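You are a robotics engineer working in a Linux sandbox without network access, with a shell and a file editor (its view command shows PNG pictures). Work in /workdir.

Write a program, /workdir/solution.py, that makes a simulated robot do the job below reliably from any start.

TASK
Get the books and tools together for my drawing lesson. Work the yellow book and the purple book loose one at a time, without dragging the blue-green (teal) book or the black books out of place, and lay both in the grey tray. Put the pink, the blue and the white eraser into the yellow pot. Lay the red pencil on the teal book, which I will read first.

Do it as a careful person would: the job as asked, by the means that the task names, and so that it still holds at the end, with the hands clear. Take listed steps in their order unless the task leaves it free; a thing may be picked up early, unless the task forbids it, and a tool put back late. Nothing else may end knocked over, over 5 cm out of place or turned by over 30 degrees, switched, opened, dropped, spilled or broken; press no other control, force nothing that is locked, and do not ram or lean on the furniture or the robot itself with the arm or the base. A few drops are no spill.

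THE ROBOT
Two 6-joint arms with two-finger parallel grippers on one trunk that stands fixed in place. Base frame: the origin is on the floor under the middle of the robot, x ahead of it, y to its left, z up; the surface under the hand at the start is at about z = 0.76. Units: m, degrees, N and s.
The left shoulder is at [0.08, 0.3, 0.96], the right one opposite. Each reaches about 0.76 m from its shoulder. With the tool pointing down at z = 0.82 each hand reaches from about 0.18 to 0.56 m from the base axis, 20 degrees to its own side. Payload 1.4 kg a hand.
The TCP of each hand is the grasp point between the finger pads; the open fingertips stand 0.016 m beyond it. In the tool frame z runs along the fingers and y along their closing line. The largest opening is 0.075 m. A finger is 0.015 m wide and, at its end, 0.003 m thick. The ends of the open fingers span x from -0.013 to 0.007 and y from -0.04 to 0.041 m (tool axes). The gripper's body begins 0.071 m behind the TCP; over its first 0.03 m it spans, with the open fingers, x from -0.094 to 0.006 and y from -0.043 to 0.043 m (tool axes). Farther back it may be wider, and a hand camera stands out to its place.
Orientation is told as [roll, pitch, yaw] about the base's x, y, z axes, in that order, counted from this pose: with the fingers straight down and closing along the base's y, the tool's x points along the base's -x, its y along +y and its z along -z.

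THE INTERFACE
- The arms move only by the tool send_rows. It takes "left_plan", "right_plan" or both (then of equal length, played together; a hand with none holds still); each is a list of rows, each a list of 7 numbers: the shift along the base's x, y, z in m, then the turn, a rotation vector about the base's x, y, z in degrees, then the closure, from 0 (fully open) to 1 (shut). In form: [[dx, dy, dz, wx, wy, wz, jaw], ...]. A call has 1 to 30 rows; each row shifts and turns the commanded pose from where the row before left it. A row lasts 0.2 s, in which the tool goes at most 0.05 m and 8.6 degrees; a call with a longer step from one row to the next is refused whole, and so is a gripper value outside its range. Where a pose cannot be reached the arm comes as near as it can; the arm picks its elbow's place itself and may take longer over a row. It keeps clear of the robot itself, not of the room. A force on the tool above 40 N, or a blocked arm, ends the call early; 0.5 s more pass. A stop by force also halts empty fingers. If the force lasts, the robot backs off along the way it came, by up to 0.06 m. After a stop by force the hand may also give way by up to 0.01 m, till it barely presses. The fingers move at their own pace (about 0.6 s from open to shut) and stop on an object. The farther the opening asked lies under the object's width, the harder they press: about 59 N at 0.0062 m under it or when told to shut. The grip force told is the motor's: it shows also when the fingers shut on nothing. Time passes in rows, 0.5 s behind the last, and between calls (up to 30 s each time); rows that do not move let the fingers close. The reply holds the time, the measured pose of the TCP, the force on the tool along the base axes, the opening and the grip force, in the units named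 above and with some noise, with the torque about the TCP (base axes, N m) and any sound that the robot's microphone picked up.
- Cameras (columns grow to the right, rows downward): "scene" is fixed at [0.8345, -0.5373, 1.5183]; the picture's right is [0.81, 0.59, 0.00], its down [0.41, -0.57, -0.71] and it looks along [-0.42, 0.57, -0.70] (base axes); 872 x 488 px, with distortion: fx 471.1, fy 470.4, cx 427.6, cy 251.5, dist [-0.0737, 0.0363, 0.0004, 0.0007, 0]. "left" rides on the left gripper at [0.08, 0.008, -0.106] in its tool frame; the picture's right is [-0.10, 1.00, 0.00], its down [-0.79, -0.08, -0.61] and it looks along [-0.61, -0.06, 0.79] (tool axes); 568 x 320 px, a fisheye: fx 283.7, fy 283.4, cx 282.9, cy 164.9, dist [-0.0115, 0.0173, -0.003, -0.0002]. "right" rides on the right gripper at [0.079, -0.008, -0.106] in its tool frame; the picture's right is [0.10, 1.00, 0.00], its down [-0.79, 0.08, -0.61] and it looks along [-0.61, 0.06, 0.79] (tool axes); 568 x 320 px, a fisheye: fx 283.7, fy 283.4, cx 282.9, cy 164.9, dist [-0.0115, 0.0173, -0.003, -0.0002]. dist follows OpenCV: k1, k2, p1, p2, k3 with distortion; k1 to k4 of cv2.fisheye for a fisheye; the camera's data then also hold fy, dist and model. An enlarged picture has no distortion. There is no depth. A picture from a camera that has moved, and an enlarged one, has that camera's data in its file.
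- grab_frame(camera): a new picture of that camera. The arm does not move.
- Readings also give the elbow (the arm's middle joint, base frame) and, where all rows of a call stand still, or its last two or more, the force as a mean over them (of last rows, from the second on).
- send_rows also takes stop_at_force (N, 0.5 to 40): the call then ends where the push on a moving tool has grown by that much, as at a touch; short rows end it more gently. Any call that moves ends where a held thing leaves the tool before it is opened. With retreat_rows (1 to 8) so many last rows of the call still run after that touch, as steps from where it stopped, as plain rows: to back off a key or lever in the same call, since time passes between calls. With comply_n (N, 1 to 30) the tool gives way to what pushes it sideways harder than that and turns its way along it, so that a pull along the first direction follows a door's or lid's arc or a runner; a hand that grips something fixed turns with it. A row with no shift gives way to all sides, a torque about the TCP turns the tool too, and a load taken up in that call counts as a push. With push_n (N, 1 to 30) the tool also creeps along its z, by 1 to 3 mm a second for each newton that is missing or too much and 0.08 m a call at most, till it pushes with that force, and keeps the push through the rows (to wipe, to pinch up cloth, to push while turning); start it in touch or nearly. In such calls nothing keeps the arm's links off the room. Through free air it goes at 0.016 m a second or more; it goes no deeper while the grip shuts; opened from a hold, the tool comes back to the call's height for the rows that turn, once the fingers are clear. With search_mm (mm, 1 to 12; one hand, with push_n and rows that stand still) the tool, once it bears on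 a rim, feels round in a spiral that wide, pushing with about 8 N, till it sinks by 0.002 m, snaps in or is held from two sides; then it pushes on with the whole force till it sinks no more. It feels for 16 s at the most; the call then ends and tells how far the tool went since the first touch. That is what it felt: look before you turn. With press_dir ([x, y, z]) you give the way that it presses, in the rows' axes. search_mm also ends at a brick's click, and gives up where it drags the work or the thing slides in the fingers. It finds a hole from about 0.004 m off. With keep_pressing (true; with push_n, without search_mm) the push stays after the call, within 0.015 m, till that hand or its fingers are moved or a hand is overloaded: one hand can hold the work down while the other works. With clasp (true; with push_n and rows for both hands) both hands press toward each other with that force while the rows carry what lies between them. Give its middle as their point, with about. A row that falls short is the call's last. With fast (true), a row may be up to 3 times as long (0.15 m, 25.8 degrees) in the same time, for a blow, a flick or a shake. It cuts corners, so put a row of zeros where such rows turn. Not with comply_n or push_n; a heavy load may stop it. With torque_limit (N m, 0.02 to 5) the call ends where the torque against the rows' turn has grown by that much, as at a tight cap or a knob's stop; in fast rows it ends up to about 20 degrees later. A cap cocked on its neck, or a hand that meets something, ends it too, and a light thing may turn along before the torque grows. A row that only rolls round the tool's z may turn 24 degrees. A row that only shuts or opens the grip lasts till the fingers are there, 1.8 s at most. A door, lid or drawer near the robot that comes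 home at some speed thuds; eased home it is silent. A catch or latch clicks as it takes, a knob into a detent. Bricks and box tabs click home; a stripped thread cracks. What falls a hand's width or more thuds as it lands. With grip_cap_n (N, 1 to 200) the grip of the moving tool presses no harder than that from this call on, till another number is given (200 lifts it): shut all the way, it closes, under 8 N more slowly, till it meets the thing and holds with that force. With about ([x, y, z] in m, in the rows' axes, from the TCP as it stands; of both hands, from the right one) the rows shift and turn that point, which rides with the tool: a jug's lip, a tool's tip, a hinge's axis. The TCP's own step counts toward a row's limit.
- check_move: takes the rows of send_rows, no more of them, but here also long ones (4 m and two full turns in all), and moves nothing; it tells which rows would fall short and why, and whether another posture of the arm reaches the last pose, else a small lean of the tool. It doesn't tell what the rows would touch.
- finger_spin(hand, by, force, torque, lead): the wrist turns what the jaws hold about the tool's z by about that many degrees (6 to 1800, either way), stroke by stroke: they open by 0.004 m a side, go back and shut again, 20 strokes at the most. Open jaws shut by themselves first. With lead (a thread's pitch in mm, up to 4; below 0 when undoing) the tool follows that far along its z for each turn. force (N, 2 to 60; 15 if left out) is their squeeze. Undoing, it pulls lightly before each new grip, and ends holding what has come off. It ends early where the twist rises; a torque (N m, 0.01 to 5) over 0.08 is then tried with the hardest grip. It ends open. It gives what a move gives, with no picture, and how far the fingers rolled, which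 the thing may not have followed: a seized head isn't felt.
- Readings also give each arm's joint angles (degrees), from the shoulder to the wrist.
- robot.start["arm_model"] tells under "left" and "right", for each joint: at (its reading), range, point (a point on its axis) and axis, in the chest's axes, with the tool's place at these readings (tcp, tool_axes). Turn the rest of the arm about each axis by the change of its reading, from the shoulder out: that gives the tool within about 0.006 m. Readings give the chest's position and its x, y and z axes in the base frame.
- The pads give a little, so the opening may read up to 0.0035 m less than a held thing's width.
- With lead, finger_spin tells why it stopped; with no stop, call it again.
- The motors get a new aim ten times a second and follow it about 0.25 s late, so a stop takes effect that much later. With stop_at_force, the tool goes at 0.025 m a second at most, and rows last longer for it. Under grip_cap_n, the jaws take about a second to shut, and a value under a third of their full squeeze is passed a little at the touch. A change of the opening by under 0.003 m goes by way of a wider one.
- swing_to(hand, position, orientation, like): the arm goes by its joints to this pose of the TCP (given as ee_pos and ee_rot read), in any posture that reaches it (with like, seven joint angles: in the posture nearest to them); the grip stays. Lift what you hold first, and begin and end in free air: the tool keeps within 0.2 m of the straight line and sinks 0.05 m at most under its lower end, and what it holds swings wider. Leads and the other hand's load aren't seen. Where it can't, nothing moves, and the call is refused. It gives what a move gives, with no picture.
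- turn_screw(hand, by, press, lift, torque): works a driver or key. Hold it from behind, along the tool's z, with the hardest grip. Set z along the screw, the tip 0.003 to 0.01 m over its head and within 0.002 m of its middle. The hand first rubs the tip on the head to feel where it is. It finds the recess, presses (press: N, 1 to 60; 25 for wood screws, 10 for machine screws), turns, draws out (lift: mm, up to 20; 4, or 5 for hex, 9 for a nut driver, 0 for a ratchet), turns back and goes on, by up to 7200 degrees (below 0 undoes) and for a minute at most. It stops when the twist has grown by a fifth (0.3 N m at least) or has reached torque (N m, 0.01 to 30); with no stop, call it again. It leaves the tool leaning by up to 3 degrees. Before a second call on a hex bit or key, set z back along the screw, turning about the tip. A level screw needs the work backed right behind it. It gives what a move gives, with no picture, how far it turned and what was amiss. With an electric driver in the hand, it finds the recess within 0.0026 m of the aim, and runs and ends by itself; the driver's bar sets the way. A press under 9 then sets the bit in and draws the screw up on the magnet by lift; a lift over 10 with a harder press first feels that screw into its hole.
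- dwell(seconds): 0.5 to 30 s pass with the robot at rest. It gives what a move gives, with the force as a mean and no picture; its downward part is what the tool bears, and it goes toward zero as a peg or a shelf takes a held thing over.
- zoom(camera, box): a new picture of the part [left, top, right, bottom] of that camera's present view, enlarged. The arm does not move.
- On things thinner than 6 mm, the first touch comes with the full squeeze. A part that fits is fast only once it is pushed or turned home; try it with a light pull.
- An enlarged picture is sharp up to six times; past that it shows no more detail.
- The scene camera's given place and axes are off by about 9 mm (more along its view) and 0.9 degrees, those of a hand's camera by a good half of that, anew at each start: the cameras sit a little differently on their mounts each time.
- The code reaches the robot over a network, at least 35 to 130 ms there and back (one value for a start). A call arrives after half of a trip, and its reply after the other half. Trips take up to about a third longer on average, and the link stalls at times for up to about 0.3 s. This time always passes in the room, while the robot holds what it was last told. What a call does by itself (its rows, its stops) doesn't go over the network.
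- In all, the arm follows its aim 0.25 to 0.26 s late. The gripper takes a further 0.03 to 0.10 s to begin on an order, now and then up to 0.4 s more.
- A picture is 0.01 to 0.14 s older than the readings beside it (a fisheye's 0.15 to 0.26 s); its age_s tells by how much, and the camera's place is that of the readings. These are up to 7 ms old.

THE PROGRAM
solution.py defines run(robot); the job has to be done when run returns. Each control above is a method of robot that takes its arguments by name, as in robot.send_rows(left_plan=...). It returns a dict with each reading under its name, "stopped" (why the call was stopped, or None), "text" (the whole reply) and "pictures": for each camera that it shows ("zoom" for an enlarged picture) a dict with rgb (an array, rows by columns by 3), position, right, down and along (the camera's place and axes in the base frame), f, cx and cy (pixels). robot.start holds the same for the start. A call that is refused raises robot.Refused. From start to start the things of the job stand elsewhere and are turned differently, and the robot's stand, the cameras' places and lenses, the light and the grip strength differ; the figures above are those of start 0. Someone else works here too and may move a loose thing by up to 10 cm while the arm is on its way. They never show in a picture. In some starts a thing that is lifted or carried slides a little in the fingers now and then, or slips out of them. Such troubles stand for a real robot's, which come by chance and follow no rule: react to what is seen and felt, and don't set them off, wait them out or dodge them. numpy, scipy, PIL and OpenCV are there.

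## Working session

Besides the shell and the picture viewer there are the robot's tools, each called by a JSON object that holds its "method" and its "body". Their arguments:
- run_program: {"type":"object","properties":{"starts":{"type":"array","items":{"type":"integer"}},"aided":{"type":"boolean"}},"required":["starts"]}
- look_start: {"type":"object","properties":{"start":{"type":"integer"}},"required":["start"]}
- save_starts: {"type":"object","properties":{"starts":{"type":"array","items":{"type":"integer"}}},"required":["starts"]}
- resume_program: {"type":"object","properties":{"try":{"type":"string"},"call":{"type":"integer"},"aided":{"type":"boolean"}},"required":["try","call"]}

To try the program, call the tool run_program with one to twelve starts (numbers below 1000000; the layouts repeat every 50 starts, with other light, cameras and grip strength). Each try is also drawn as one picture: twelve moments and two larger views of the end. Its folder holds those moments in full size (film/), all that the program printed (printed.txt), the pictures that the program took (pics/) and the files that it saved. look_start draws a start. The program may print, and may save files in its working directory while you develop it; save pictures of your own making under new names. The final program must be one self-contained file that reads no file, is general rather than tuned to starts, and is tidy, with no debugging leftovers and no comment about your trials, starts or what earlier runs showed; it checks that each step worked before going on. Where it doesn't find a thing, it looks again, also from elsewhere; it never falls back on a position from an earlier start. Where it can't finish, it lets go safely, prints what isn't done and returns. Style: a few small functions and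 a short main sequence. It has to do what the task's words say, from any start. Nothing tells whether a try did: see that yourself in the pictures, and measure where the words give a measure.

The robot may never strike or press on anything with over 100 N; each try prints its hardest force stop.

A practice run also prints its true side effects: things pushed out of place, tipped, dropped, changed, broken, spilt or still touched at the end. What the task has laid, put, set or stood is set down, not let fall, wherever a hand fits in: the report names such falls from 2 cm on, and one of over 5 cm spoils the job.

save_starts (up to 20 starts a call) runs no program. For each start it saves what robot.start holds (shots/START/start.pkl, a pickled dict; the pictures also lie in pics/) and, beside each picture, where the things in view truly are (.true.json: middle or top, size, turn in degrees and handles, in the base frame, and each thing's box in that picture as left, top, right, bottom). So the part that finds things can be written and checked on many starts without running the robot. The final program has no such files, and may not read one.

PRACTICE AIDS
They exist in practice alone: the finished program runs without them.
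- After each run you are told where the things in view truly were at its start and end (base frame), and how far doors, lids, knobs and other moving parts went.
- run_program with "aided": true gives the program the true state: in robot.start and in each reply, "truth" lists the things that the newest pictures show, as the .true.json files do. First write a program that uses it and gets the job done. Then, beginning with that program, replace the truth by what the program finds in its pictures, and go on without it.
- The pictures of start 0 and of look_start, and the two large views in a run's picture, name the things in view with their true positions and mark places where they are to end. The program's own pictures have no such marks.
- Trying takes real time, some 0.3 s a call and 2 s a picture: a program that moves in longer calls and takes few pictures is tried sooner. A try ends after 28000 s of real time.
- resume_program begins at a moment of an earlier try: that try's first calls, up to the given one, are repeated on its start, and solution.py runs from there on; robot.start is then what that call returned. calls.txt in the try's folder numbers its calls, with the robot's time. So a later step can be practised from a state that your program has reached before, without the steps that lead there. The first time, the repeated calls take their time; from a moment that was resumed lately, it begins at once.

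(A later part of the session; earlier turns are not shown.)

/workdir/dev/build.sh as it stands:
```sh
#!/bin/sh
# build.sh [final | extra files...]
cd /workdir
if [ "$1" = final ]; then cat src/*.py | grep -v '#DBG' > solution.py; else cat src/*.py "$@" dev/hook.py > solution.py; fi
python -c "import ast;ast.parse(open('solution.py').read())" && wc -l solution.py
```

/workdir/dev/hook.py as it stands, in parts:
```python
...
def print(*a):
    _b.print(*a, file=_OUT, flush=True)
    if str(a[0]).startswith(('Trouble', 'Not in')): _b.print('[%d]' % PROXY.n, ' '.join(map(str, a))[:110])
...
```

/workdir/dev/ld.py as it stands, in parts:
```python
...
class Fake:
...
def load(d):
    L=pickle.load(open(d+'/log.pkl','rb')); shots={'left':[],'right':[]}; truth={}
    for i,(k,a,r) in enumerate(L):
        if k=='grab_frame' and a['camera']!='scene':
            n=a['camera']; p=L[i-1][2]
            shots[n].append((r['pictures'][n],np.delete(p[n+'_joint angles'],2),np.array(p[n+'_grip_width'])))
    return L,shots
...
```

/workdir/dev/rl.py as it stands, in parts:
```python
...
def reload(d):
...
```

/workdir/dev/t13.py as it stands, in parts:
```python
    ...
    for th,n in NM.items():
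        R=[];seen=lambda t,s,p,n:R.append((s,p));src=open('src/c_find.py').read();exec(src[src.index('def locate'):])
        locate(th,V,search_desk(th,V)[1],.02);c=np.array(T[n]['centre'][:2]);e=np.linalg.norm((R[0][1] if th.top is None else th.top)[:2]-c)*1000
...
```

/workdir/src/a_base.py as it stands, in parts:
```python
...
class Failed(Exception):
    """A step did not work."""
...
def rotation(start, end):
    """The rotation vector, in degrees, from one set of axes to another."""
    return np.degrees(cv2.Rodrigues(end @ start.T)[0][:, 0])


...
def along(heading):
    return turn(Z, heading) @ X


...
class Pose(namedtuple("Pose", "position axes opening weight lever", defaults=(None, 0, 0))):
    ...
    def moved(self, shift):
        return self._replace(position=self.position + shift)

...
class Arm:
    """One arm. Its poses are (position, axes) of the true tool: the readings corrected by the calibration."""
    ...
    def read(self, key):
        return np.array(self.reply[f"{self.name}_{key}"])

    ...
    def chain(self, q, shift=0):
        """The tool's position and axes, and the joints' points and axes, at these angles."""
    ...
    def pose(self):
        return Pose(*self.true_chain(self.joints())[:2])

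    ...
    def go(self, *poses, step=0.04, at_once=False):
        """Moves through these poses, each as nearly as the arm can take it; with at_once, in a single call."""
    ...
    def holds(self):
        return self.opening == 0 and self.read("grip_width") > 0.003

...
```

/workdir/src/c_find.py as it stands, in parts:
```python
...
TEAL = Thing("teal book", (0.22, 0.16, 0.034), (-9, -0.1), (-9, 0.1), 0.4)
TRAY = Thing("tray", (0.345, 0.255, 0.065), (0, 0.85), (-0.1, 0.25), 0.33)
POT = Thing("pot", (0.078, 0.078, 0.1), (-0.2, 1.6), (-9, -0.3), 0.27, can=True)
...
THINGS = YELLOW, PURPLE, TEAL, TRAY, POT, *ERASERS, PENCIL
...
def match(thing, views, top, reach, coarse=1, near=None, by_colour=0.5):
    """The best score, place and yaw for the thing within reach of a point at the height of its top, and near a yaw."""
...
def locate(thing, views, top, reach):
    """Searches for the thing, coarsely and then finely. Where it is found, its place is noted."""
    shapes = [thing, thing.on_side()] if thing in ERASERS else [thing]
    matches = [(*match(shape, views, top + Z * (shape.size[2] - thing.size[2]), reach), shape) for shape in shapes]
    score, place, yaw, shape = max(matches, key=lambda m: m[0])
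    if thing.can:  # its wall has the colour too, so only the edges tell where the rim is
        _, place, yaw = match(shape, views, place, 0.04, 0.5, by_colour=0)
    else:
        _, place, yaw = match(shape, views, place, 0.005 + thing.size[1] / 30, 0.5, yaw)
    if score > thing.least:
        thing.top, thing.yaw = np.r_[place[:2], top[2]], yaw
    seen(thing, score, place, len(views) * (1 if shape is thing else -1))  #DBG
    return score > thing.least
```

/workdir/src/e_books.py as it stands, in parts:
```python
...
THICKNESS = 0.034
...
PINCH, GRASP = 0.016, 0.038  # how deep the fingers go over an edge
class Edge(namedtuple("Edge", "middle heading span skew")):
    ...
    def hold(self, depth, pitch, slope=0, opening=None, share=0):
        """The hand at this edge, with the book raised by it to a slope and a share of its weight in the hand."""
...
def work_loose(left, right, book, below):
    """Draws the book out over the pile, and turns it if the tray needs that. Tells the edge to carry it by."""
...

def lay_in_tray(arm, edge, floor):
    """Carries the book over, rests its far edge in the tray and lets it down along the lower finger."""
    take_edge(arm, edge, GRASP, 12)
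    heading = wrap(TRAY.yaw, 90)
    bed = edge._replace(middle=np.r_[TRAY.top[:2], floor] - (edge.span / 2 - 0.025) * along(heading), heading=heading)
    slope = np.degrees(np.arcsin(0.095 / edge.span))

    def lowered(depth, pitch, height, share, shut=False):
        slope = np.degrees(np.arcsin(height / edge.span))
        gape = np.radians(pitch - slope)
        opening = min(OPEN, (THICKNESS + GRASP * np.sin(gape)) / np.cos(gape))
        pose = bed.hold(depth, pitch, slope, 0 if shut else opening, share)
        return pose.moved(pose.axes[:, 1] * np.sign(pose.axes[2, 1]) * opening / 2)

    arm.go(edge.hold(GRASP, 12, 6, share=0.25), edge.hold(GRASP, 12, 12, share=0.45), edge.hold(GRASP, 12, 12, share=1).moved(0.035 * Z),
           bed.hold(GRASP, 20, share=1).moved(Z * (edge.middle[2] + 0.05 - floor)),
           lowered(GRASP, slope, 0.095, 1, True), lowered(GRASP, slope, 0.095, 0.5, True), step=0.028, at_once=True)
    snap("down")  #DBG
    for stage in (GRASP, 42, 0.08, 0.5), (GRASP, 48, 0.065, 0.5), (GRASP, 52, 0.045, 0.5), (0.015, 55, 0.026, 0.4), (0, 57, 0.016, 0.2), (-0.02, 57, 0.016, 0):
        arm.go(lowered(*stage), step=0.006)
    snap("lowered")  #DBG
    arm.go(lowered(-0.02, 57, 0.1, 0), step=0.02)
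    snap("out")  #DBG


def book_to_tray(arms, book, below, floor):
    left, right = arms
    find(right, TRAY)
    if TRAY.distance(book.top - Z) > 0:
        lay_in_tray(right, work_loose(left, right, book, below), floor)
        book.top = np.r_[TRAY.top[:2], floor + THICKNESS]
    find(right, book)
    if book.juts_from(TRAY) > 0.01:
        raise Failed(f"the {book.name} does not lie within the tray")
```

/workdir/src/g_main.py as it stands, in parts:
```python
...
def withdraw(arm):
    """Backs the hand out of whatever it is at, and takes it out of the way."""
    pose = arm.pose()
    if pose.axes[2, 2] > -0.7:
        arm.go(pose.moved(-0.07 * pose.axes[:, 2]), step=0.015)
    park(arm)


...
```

```bash
cd /workdir; cat > dev/sc.py <<'E'
import sys,re,collections,numpy as np
D=collections.defaultdict(list)
for d in sys.argv[1:]:
    for l in open(d+'/out.txt'):
        m=re.match(r'\s+\[(\d+)\] (seen|NOT SEEN) (.*?) (\d\.\d\d) .*err \[(.*)\]',l)
        if m and int(m[1])>62: D[m[3].replace(' SIDE','')].append((float(m[4]),round(np.hypot(*np.array(m[5].split(),float)[:2])),d.split('start')[1]+':'+m[1]))
for k,v in D.items():
    g=[x for x in v if x[1]<25];b=[x for x in v if x[1]>=25]
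    print(k,len(g),'low',sorted(g)[:5],'med %.2f'%np.median([x[0] for x in g]),'\n    worst err',sorted(g,key=lambda x:-x[1])[:4],'\n    false',sorted(b)[::-1][:4])
E
python dev/sc.py runs/024_*; python - <<'E'
import pickle,numpy as np,glob
exec(open('dev/rl.py').read())
np.set_printoptions(precision=1,suppress=True,linewidth=220)
for d in sorted(glob.glob('runs/02[34]_*')):
    L=pickle.load(open(d+'/log.pkl','rb'));A=Arm(Fake(L[0][2]),'right');o=''
    for n,(k,a,r) in enumerate(L):
        if k=='send_rows' and 'right_plan' in a and len(a['right_plan'])>20 and .03<r['right_grip_width']<.04 and a['right_plan'][-1][6]==1 and np.sum(a['right_plan'],0)[1]<-.12:
            q=np.delete(r['right_joint angles'],2);c=L[n+1][1]['command'][1];P,Q=A.chain(q),A.chain(c)
            o+=' | %d %.0fmm %.1fdeg %s'%(len(a['right_plan']),1000*np.linalg.norm(P[0]-Q[0]),np.linalg.norm(rotation(P[1],Q[1])),'STOP' if r['stopped'] else '')
    print(d[5:],o)
E
```

```text
tray 30 low [(0.32, 2, '59:117'), (0.34, 18, '51:108'), (0.36, 2, '59:120'), (0.39, 1, '64:115'), (0.42, 2, '56:118')] med 0.47 
    worst err [(0.34, 18, '51:108'), (0.42, 12, '50:116'), (0.45, 12, '50:204'), (0.51, 8, '58:67')] 
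    false []
yellow book 41 low [(0.55, 1, '51:124'), (0.59, 4, '60:163'), (0.61, 3, '51:114'), (0.61, 4, '59:73'), (0.61, 7, '50:110')] med 0.68 
    worst err [(0.66, 9, '60:149'), (0.61, 7, '50:110'), (0.68, 7, '59:111'), (0.62, 6, '50:90')] 
    false [(0.11, 217, '60:116'), (0.11, 206, '60:119')]
purple book 38 low [(0.61, 2, '55:159'), (0.65, 4, '60:211'), (0.66, 3, '51:214'), (0.67, 2, '64:159'), (0.67, 3, '54:158')] med 0.74 
    worst err [(0.71, 8, '50:210'), (0.69, 7, '50:196'), (0.78, 5, '56:140'), (0.71, 5, '58:170')] 
    false [(0.16, 304, '50:163'), (0.14, 286, '50:166')]
pot 76 low [(0.28, 4, '59:185'), (0.34, 2, '66:185'), (0.34, 3, '59:256'), (0.34, 4, '59:217'), (0.35, 2, '55:182')] med 0.42 
    worst err [(0.44, 5, '65:273'), (0.46, 4, '50:234'), (0.4, 4, '50:320'), (0.41, 4, '56:207')] 
    false []
pink eraser 26 low [(0.73, 7, '50:219'), (0.75, 4, '54:171'), (0.77, 1, '59:172'), (0.77, 4, '59:176'), (0.77, 12, '50:223')] med 0.84 
    worst err [(0.77, 12, '50:223'), (0.73, 7, '50:219'), (0.87, 6, '65:172'), (0.79, 5, '55:168')] 
    false []
blue eraser 28 low [(0.72, 6, '50:262'), (0.75, 4, '50:286'), (0.76, 2, '50:282'), (0.78, 3, '58:239'), (0.79, 1, '59:208')] med 0.86 
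    worst err [(0.72, 6, '50:262'), (0.83, 5, '56:214'), (0.91, 5, '66:211'), (0.75, 4, '50:286')] 
    false []
white eraser 30 low [(0.45, 1, '63:260'), (0.49, 0, '63:263'), (0.52, 0, '63:270'), (0.7, 3, '63:291'), (0.71, 2, '64:263')] med 0.88 
    worst err [(0.86, 5, '65:262'), (0.78, 4, '55:238'), (0.92, 4, '66:242'), (0.89, 4, '66:246')] 
    false []
teal book 13 low [(0.72, 4, '56:283'), (0.73, 2, '58:329'), (0.73, 4, '58:307'), (0.74, 2, '55:268'), (0.74, 2, '64:293')] med 0.76 
    worst err [(0.72, 4, '56:283'), (0.73, 4, '58:307'), (0.76, 4, '60:319'), (0.81, 4, '65:290')] 
    false []
red pencil 38 low [(0.58, 2, '50:368'), (0.63, 3, '65:297'), (0.64, 7, '58:336'), (0.65, 2, '51:342'), (0.65, 3, '64:300')] med 0.72 
    worst err [(0.73, 11, '58:332'), (0.7, 9, '55:275'), (0.83, 9, '58:356'), (0.71, 8, '55:271')] 
    false []
023_start3  | 29 44mm 7.8deg  | 30 43mm 6.7deg 
023_start62  | 28 55mm 9.4deg  | 30 54mm 8.5deg 
023_start7  | 25 41mm 8.6deg  | 23 44mm 8.2deg 
023_start80  | 29 47mm 8.1deg  | 30 44mm 6.8deg 
023_start82  | 28 39mm 7.3deg  | 29 39mm 6.1deg 
023_start86  | 27 51mm 9.6deg  | 24 53mm 9.1deg 
023_start87  | 28 49mm 8.3deg  | 27 48mm 7.9deg 
023_start88  | 29 49mm 8.8deg  | 27 45mm 7.8deg 
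024_start50  | 29 41mm 7.1deg  | 29 48mm 7.3deg STOP
024_start51  | 28 49mm 8.6deg  | 27 50mm 8.2deg 
024_start54  | 29 43mm 7.8deg  | 28 48mm 8.1deg 
024_start55  | 28 45mm 8.0deg  | 30 45mm 7.4deg 
024_start56  | 28 46mm 8.0deg  | 30 44mm 7.4deg 
024_start58  | 28 51mm 9.3deg  | 24 54mm 8.6deg 
024_start59  | 28 49mm 8.4deg  | 27 49mm 7.5deg 
024_start60  | 28 46mm 8.2deg  | 30 37mm 5.3deg 
024_start63  | 28 51mm 8.9deg  | 30 50mm 8.1deg 
024_start64  | 28 31mm 5.6deg  | 30 48mm 7.7deg 
024_start65  | 28 38mm 6.9deg  | 30 40mm 6.7deg 
024_start66  | 27 41mm 7.6deg  | 30 43mm 7.3deg 
```

```bash
cd /workdir; cat dev/ov.py | head -30; python dev/ov.py runs/024_start63 260 263 266 270; cp /tmp/ov.png /tmp/ov1.png; python dev/ov.py runs/024_start59 185 217 114 117; grep -A8 "\[260\]" runs/024_start63/out.txt | cut -c1-150
```

```text
# ov.py run call... : overlay truth on hand views -> /tmp/ov.png
import sys,pickle
exec(open('dev/rl.py').read())
A,V,TT,S=reload(sys.argv[1]);ims=[]
for c in map(int,sys.argv[2:]):
    v=V[c];im=cv2.resize((255*(v.rgb[...,::-1]/255.)**.7).astype('uint8'),None,fx=2,fy=2,interpolation=cv2.INTER_CUBIC)
    for t in THINGS:
        if t.name in TT[c]:
            T=TT[c][t.name];t.top=np.r_[T['centre'][:2],T['foot_top_z'][1]];t.yaw=T.get('turn',T.get('yaw_deg',T.get('yaw',0)))+90*(t is TRAY)
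            cv2.polylines(im,[np.rint(2*v.pixels(t.top+t.outline(t.yaw))+.5).astype(np.int32)],True,(0,255,0),1)
    cv2.putText(im,str(c),(5,20),0,.7,(0,255,255),2);ims.append(im)
ims+=[ims[0]*0]*(len(ims)%2 if len(ims)>1 else 0)
o=np.vstack([np.hstack(ims[i:i+2]) for i in range(0,len(ims),2)]);cv2.imwrite('/tmp/ov.png',cv2.resize(o,None,fx=.75,fy=.75,interpolation=cv2.INTER_AREA))
print(TT[c]['red pencil'])
{'name': 'two B pencil', 'centre': [0.399, 0.052, 0.764], 'size': [0.122, 0.008, 0.007], 'yaw': -94.0, 'tilt': 0, 'foot_top_z': [0.76, 0.767]}
{'name': 'two B pencil', 'centre': [0.332, 0.03, 0.764], 'size': [0.122, 0.008, 0.007], 'yaw': -146.0, 'tilt': 0, 'foot_top_z': [0.76, 0.767]}
   [260] NOT SEEN white eraser 0.45 [ 0.487 -0.243  0.772] 3.6 err [-1.  0.  0.]
   [263] NOT SEEN white eraser 0.49 [ 0.488 -0.243  0.772] 3.6 err [0. 0. 0.]
   [266] seen white eraser 0.84 [ 0.487 -0.242  0.772] 0.0 err [-1.  1.  0.]
   grasp right [ 0.487 -0.242  0.76 ] [270.    -10.      0.      0.042] room 0.012
   [270] seen white eraser SIDE 0.52 [ 0.488 -0.243  0.772] 180.1 err [0. 0. 0.]
   [273] touch 4 -2.1 rows 6 w 0.0596 f [-0.4, -1.2, 1.9]
   [274] touch 8 -2.1 rows 3 w 0.0596 f [-3.0, -0.6, 4.6]
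   [275] touch 12 -2.8 rows 3 w 0.0596 f [-3.1, -1.6, 6.0]
   [276] down [-1.  1.  2.] rows 3 w 0.0596 f [-2.0, 0.1, 2.6]
```

View /tmp/ov1.png

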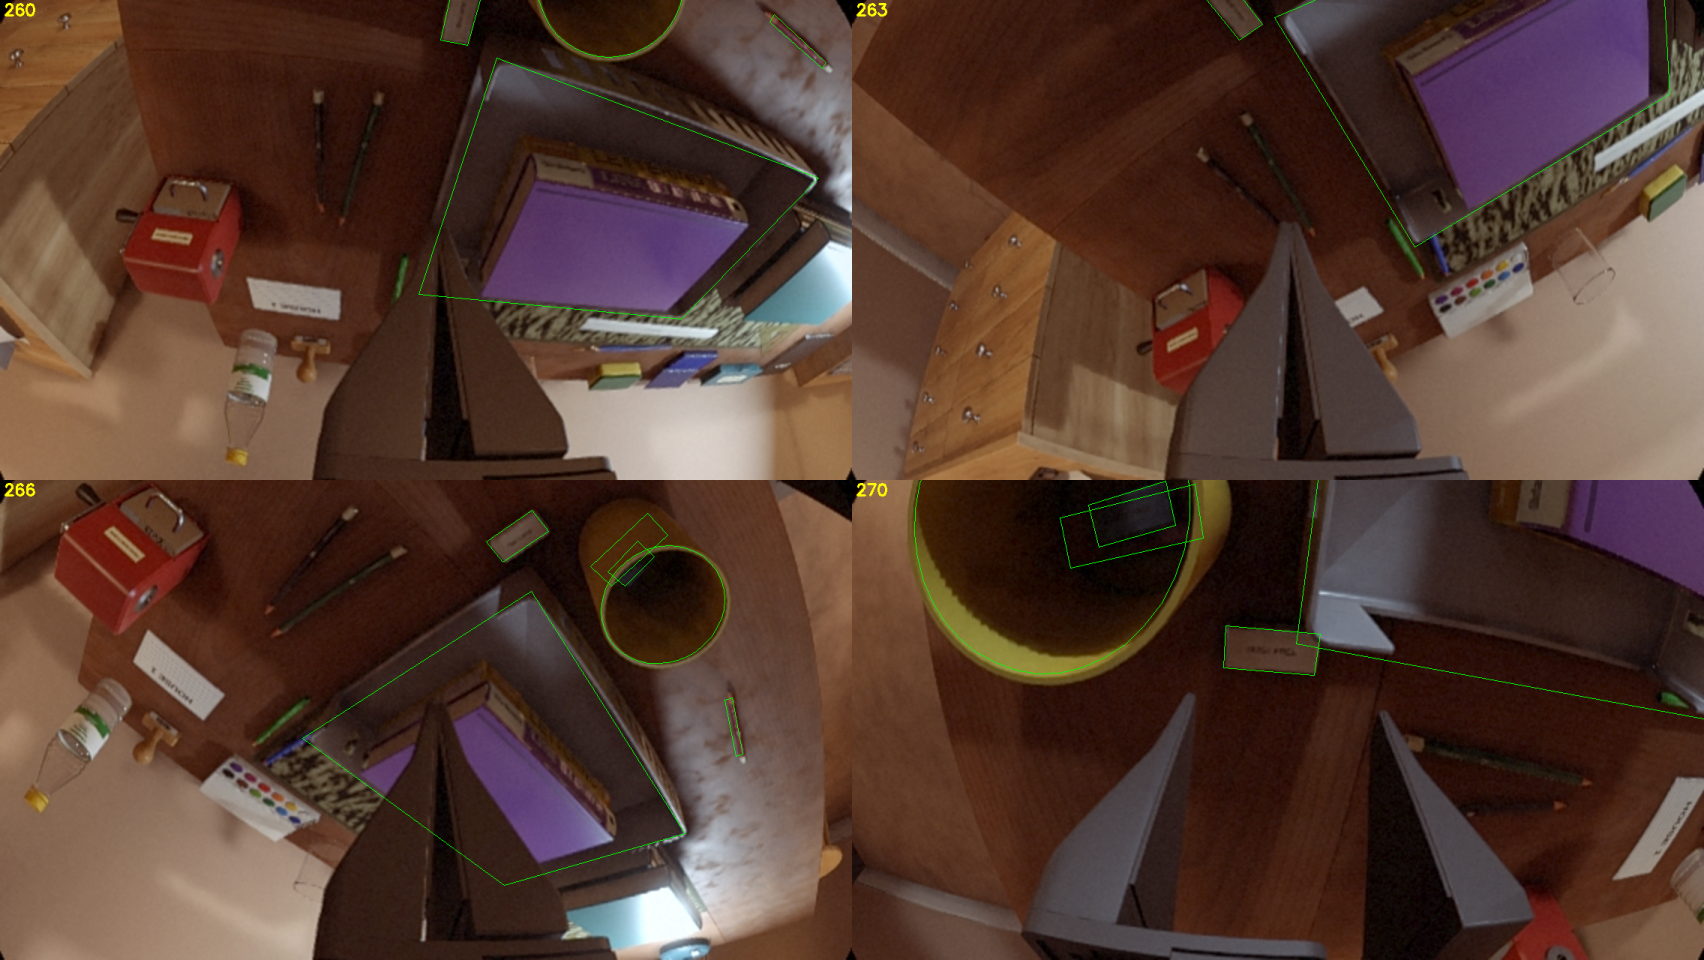

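View /tmp/ov.png

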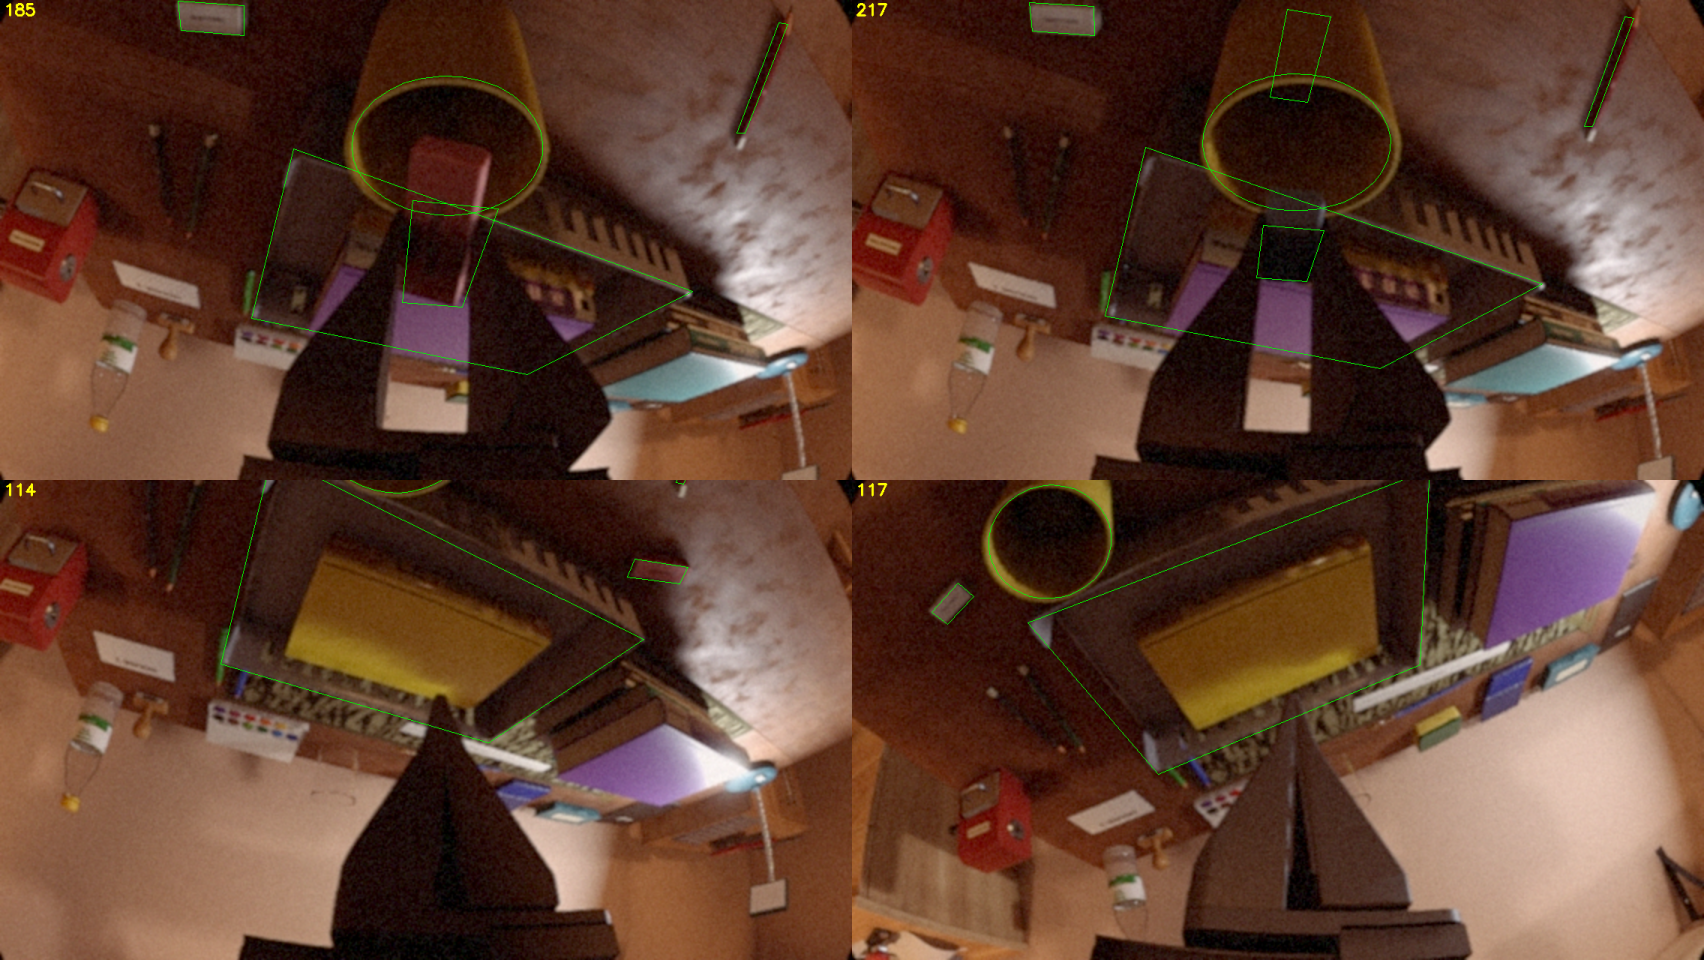

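```bash
cd /workdir; cat > dev/t20.py <<'E'
# close-look scores: true vs. displaced searches
import sys,pickle,collections
exec(open('dev/rl.py').read())
D=collections.defaultdict(lambda:([],[]));rng=np.random.default_rng(0)
for d in sys.argv[1:]:
    A,V,TT,S=reload(d)
    for i,name,score,p,yaw in S:
        if i not in V or name not in TT[i] or name=='tray': continue
        t=[x for x in THINGS if x.name==name][0];T=TT[i][name];top=np.r_[T['centre'][:2],T['foot_top_z'][1]];v=V[i]
        if np.linalg.norm(v.position-p)>.23: continue
        for x in THINGS:
            if x.name in TT[i]: U=TT[i][x.name];x.top=np.r_[U['centre'][:2],U['foot_top_z'][1]];x.yaw=U['yaw']+90*(x is TRAY)
        if np.linalg.norm(top-p)>.02: D[name][1].append((round(score,2),'real'));continue
        D[name][0].append(round(score,2));base=v.clear.copy()
        for k in range(3):
            v.clear=base.copy();s,pl,_=match(t,[v],top+along(rng.uniform(0,360))*rng.uniform(.06,.1),.03 if t.can else .025)
            if np.linalg.norm(pl-top)>.02: D[name][1].append((round(float(s),2),round(1000*np.linalg.norm(pl-top))))
for k,(a,b) in D.items(): print(k,len(a),[float(x) for x in np.round(sorted(a)[:6],2).astype(str)],len(b),sorted(b,key=lambda x:-x[0])[:10],'real',[float(x[0]) for x in b if x[1]=='real'])
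E
python dev/t20.py runs/023_* runs/024_*
```

```text
pink eraser 24 [0.72, 0.73, 0.74, 0.75, 0.77, 0.77] 73 [(0.33, 50), (0.26, 108), (0.26, 98), (0.23, 32), (0.23, 99), (0.22, 74), (0.22, 35), (0.21, 78), (0.21, 60), (0.2, 77)] real [0.1599999964237213]
pot 61 [0.28, 0.33, 0.34, 0.34, 0.34, 0.34] 182 [(0.23, 51), (0.21, 97), (0.21, 29), (0.2, 58), (0.19, 98), (0.18, 109), (0.18, 72), (0.18, 73), (0.18, 109), (0.17, 110)] real []
blue eraser 22 [0.65, 0.72, 0.75, 0.78, 0.79, 0.83] 67 [(np.float32(0.37), 'real'), (0.2, 40), (0.19, 92), (0.19, 60), (0.19, 66), (0.18, 66), (0.18, 71), (0.18, 71), (0.17, 80), (0.16, 62)] real [0.3700000047683716]
white eraser 23 [0.52, 0.59, 0.61, 0.71, 0.74, 0.74] 69 [(0.39, 97), (0.22, 86), (0.19, 98), (0.19, 49), (0.19, 112), (0.19, 106), (0.18, 104), (0.17, 43), (0.16, 74), (0.15, 63)] real []
red pencil 22 [0.58, 0.59, 0.63, 0.63, 0.64, 0.65] 66 [(0.46, 45), (0.44, 41), (0.44, 43), (0.43, 44), (0.42, 41), (0.42, 51), (0.42, 30), (0.4, 43), (0.36, 47), (0.36, 77)] real []
```

```bash
cd /workdir; python - <<'E'
def sub(p,a,b):
    s=open(p).read(); assert s.count(a)==1,(p,a); open(p,'w').write(s.replace(a,b))
sub('src/c_find.py','''    if score > thing.least:
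        thing.top, thing.yaw = np.r_[place[:2], top[2]], yaw
''','''    found = score > thing.least * (1 if reach > 0.05 else 0.75)  # a narrow search meets fewer look-alikes
    if found:
        thing.top, thing.yaw = np.r_[place[:2], top[2]], yaw
''')
sub('src/c_find.py','    return score > thing.least\n','    return found\n')
sub('src/c_find.py','(-0.1, 0.25), 0.33)','(-0.1, 0.25), 0.27)')
sub('src/e_books.py','''def lay_in_tray(arm, edge, floor):
''','''def carry_book(arm, *way):
    """Takes the book along a way in one call, as the soft arm cannot halt with it in the air."""
    for _ in range(2):
        with suppress(Failed):
            return arm.go(*way, step=0.028, at_once=True)
        if not arm.holds():
            raise Failed("the book slipped out of the fingers")
        way = way[np.argmin([np.linalg.norm(pose.position - arm.pose().position) for pose in way]):]
    raise Failed("something is in the way of the book")


def lay_in_tray(arm, book, edge, floor):
''')
sub('src/e_books.py','''    arm.go(edge.hold(GRASP, 12, 6, share=0.25), edge.hold(GRASP, 12, 12, share=0.45), edge.hold(GRASP, 12, 12, share=1).moved(0.035 * Z),
           bed.hold(GRASP, 20, share=1).moved(Z * (edge.middle[2] + 0.05 - floor)),
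           lowered(GRASP, slope, 0.095, 1, True), lowered(GRASP, slope, 0.095, 0.5, True), step=0.028, at_once=True)
''','''    carry_book(arm, edge.hold(GRASP, 12, 6, share=0.25), edge.hold(GRASP, 12, 12, share=0.45),
               edge.hold(GRASP, 12, 12, share=1).moved(0.035 * Z), bed.hold(GRASP, 20, share=1).moved(Z * (edge.middle[2] + 0.05 - floor)),
               lowered(GRASP, slope, 0.095, 1, True), lowered(GRASP, slope, 0.095, 0.5, True))
    book.top = np.r_[TRAY.top[:2], floor + THICKNESS]
''')
sub('src/e_books.py','''        lay_in_tray(right, work_loose(left, right, book, below), floor)
        book.top = np.r_[TRAY.top[:2], floor + THICKNESS]
''','''        lay_in_tray(right, book, work_loose(left, right, book, below), floor)
''')
sub('src/g_main.py','pose.axes[2, 2] > -0.7','pose.axes[2, 2] > -0.88')
E
dev/build.sh
```

```text
988 solution.py
```

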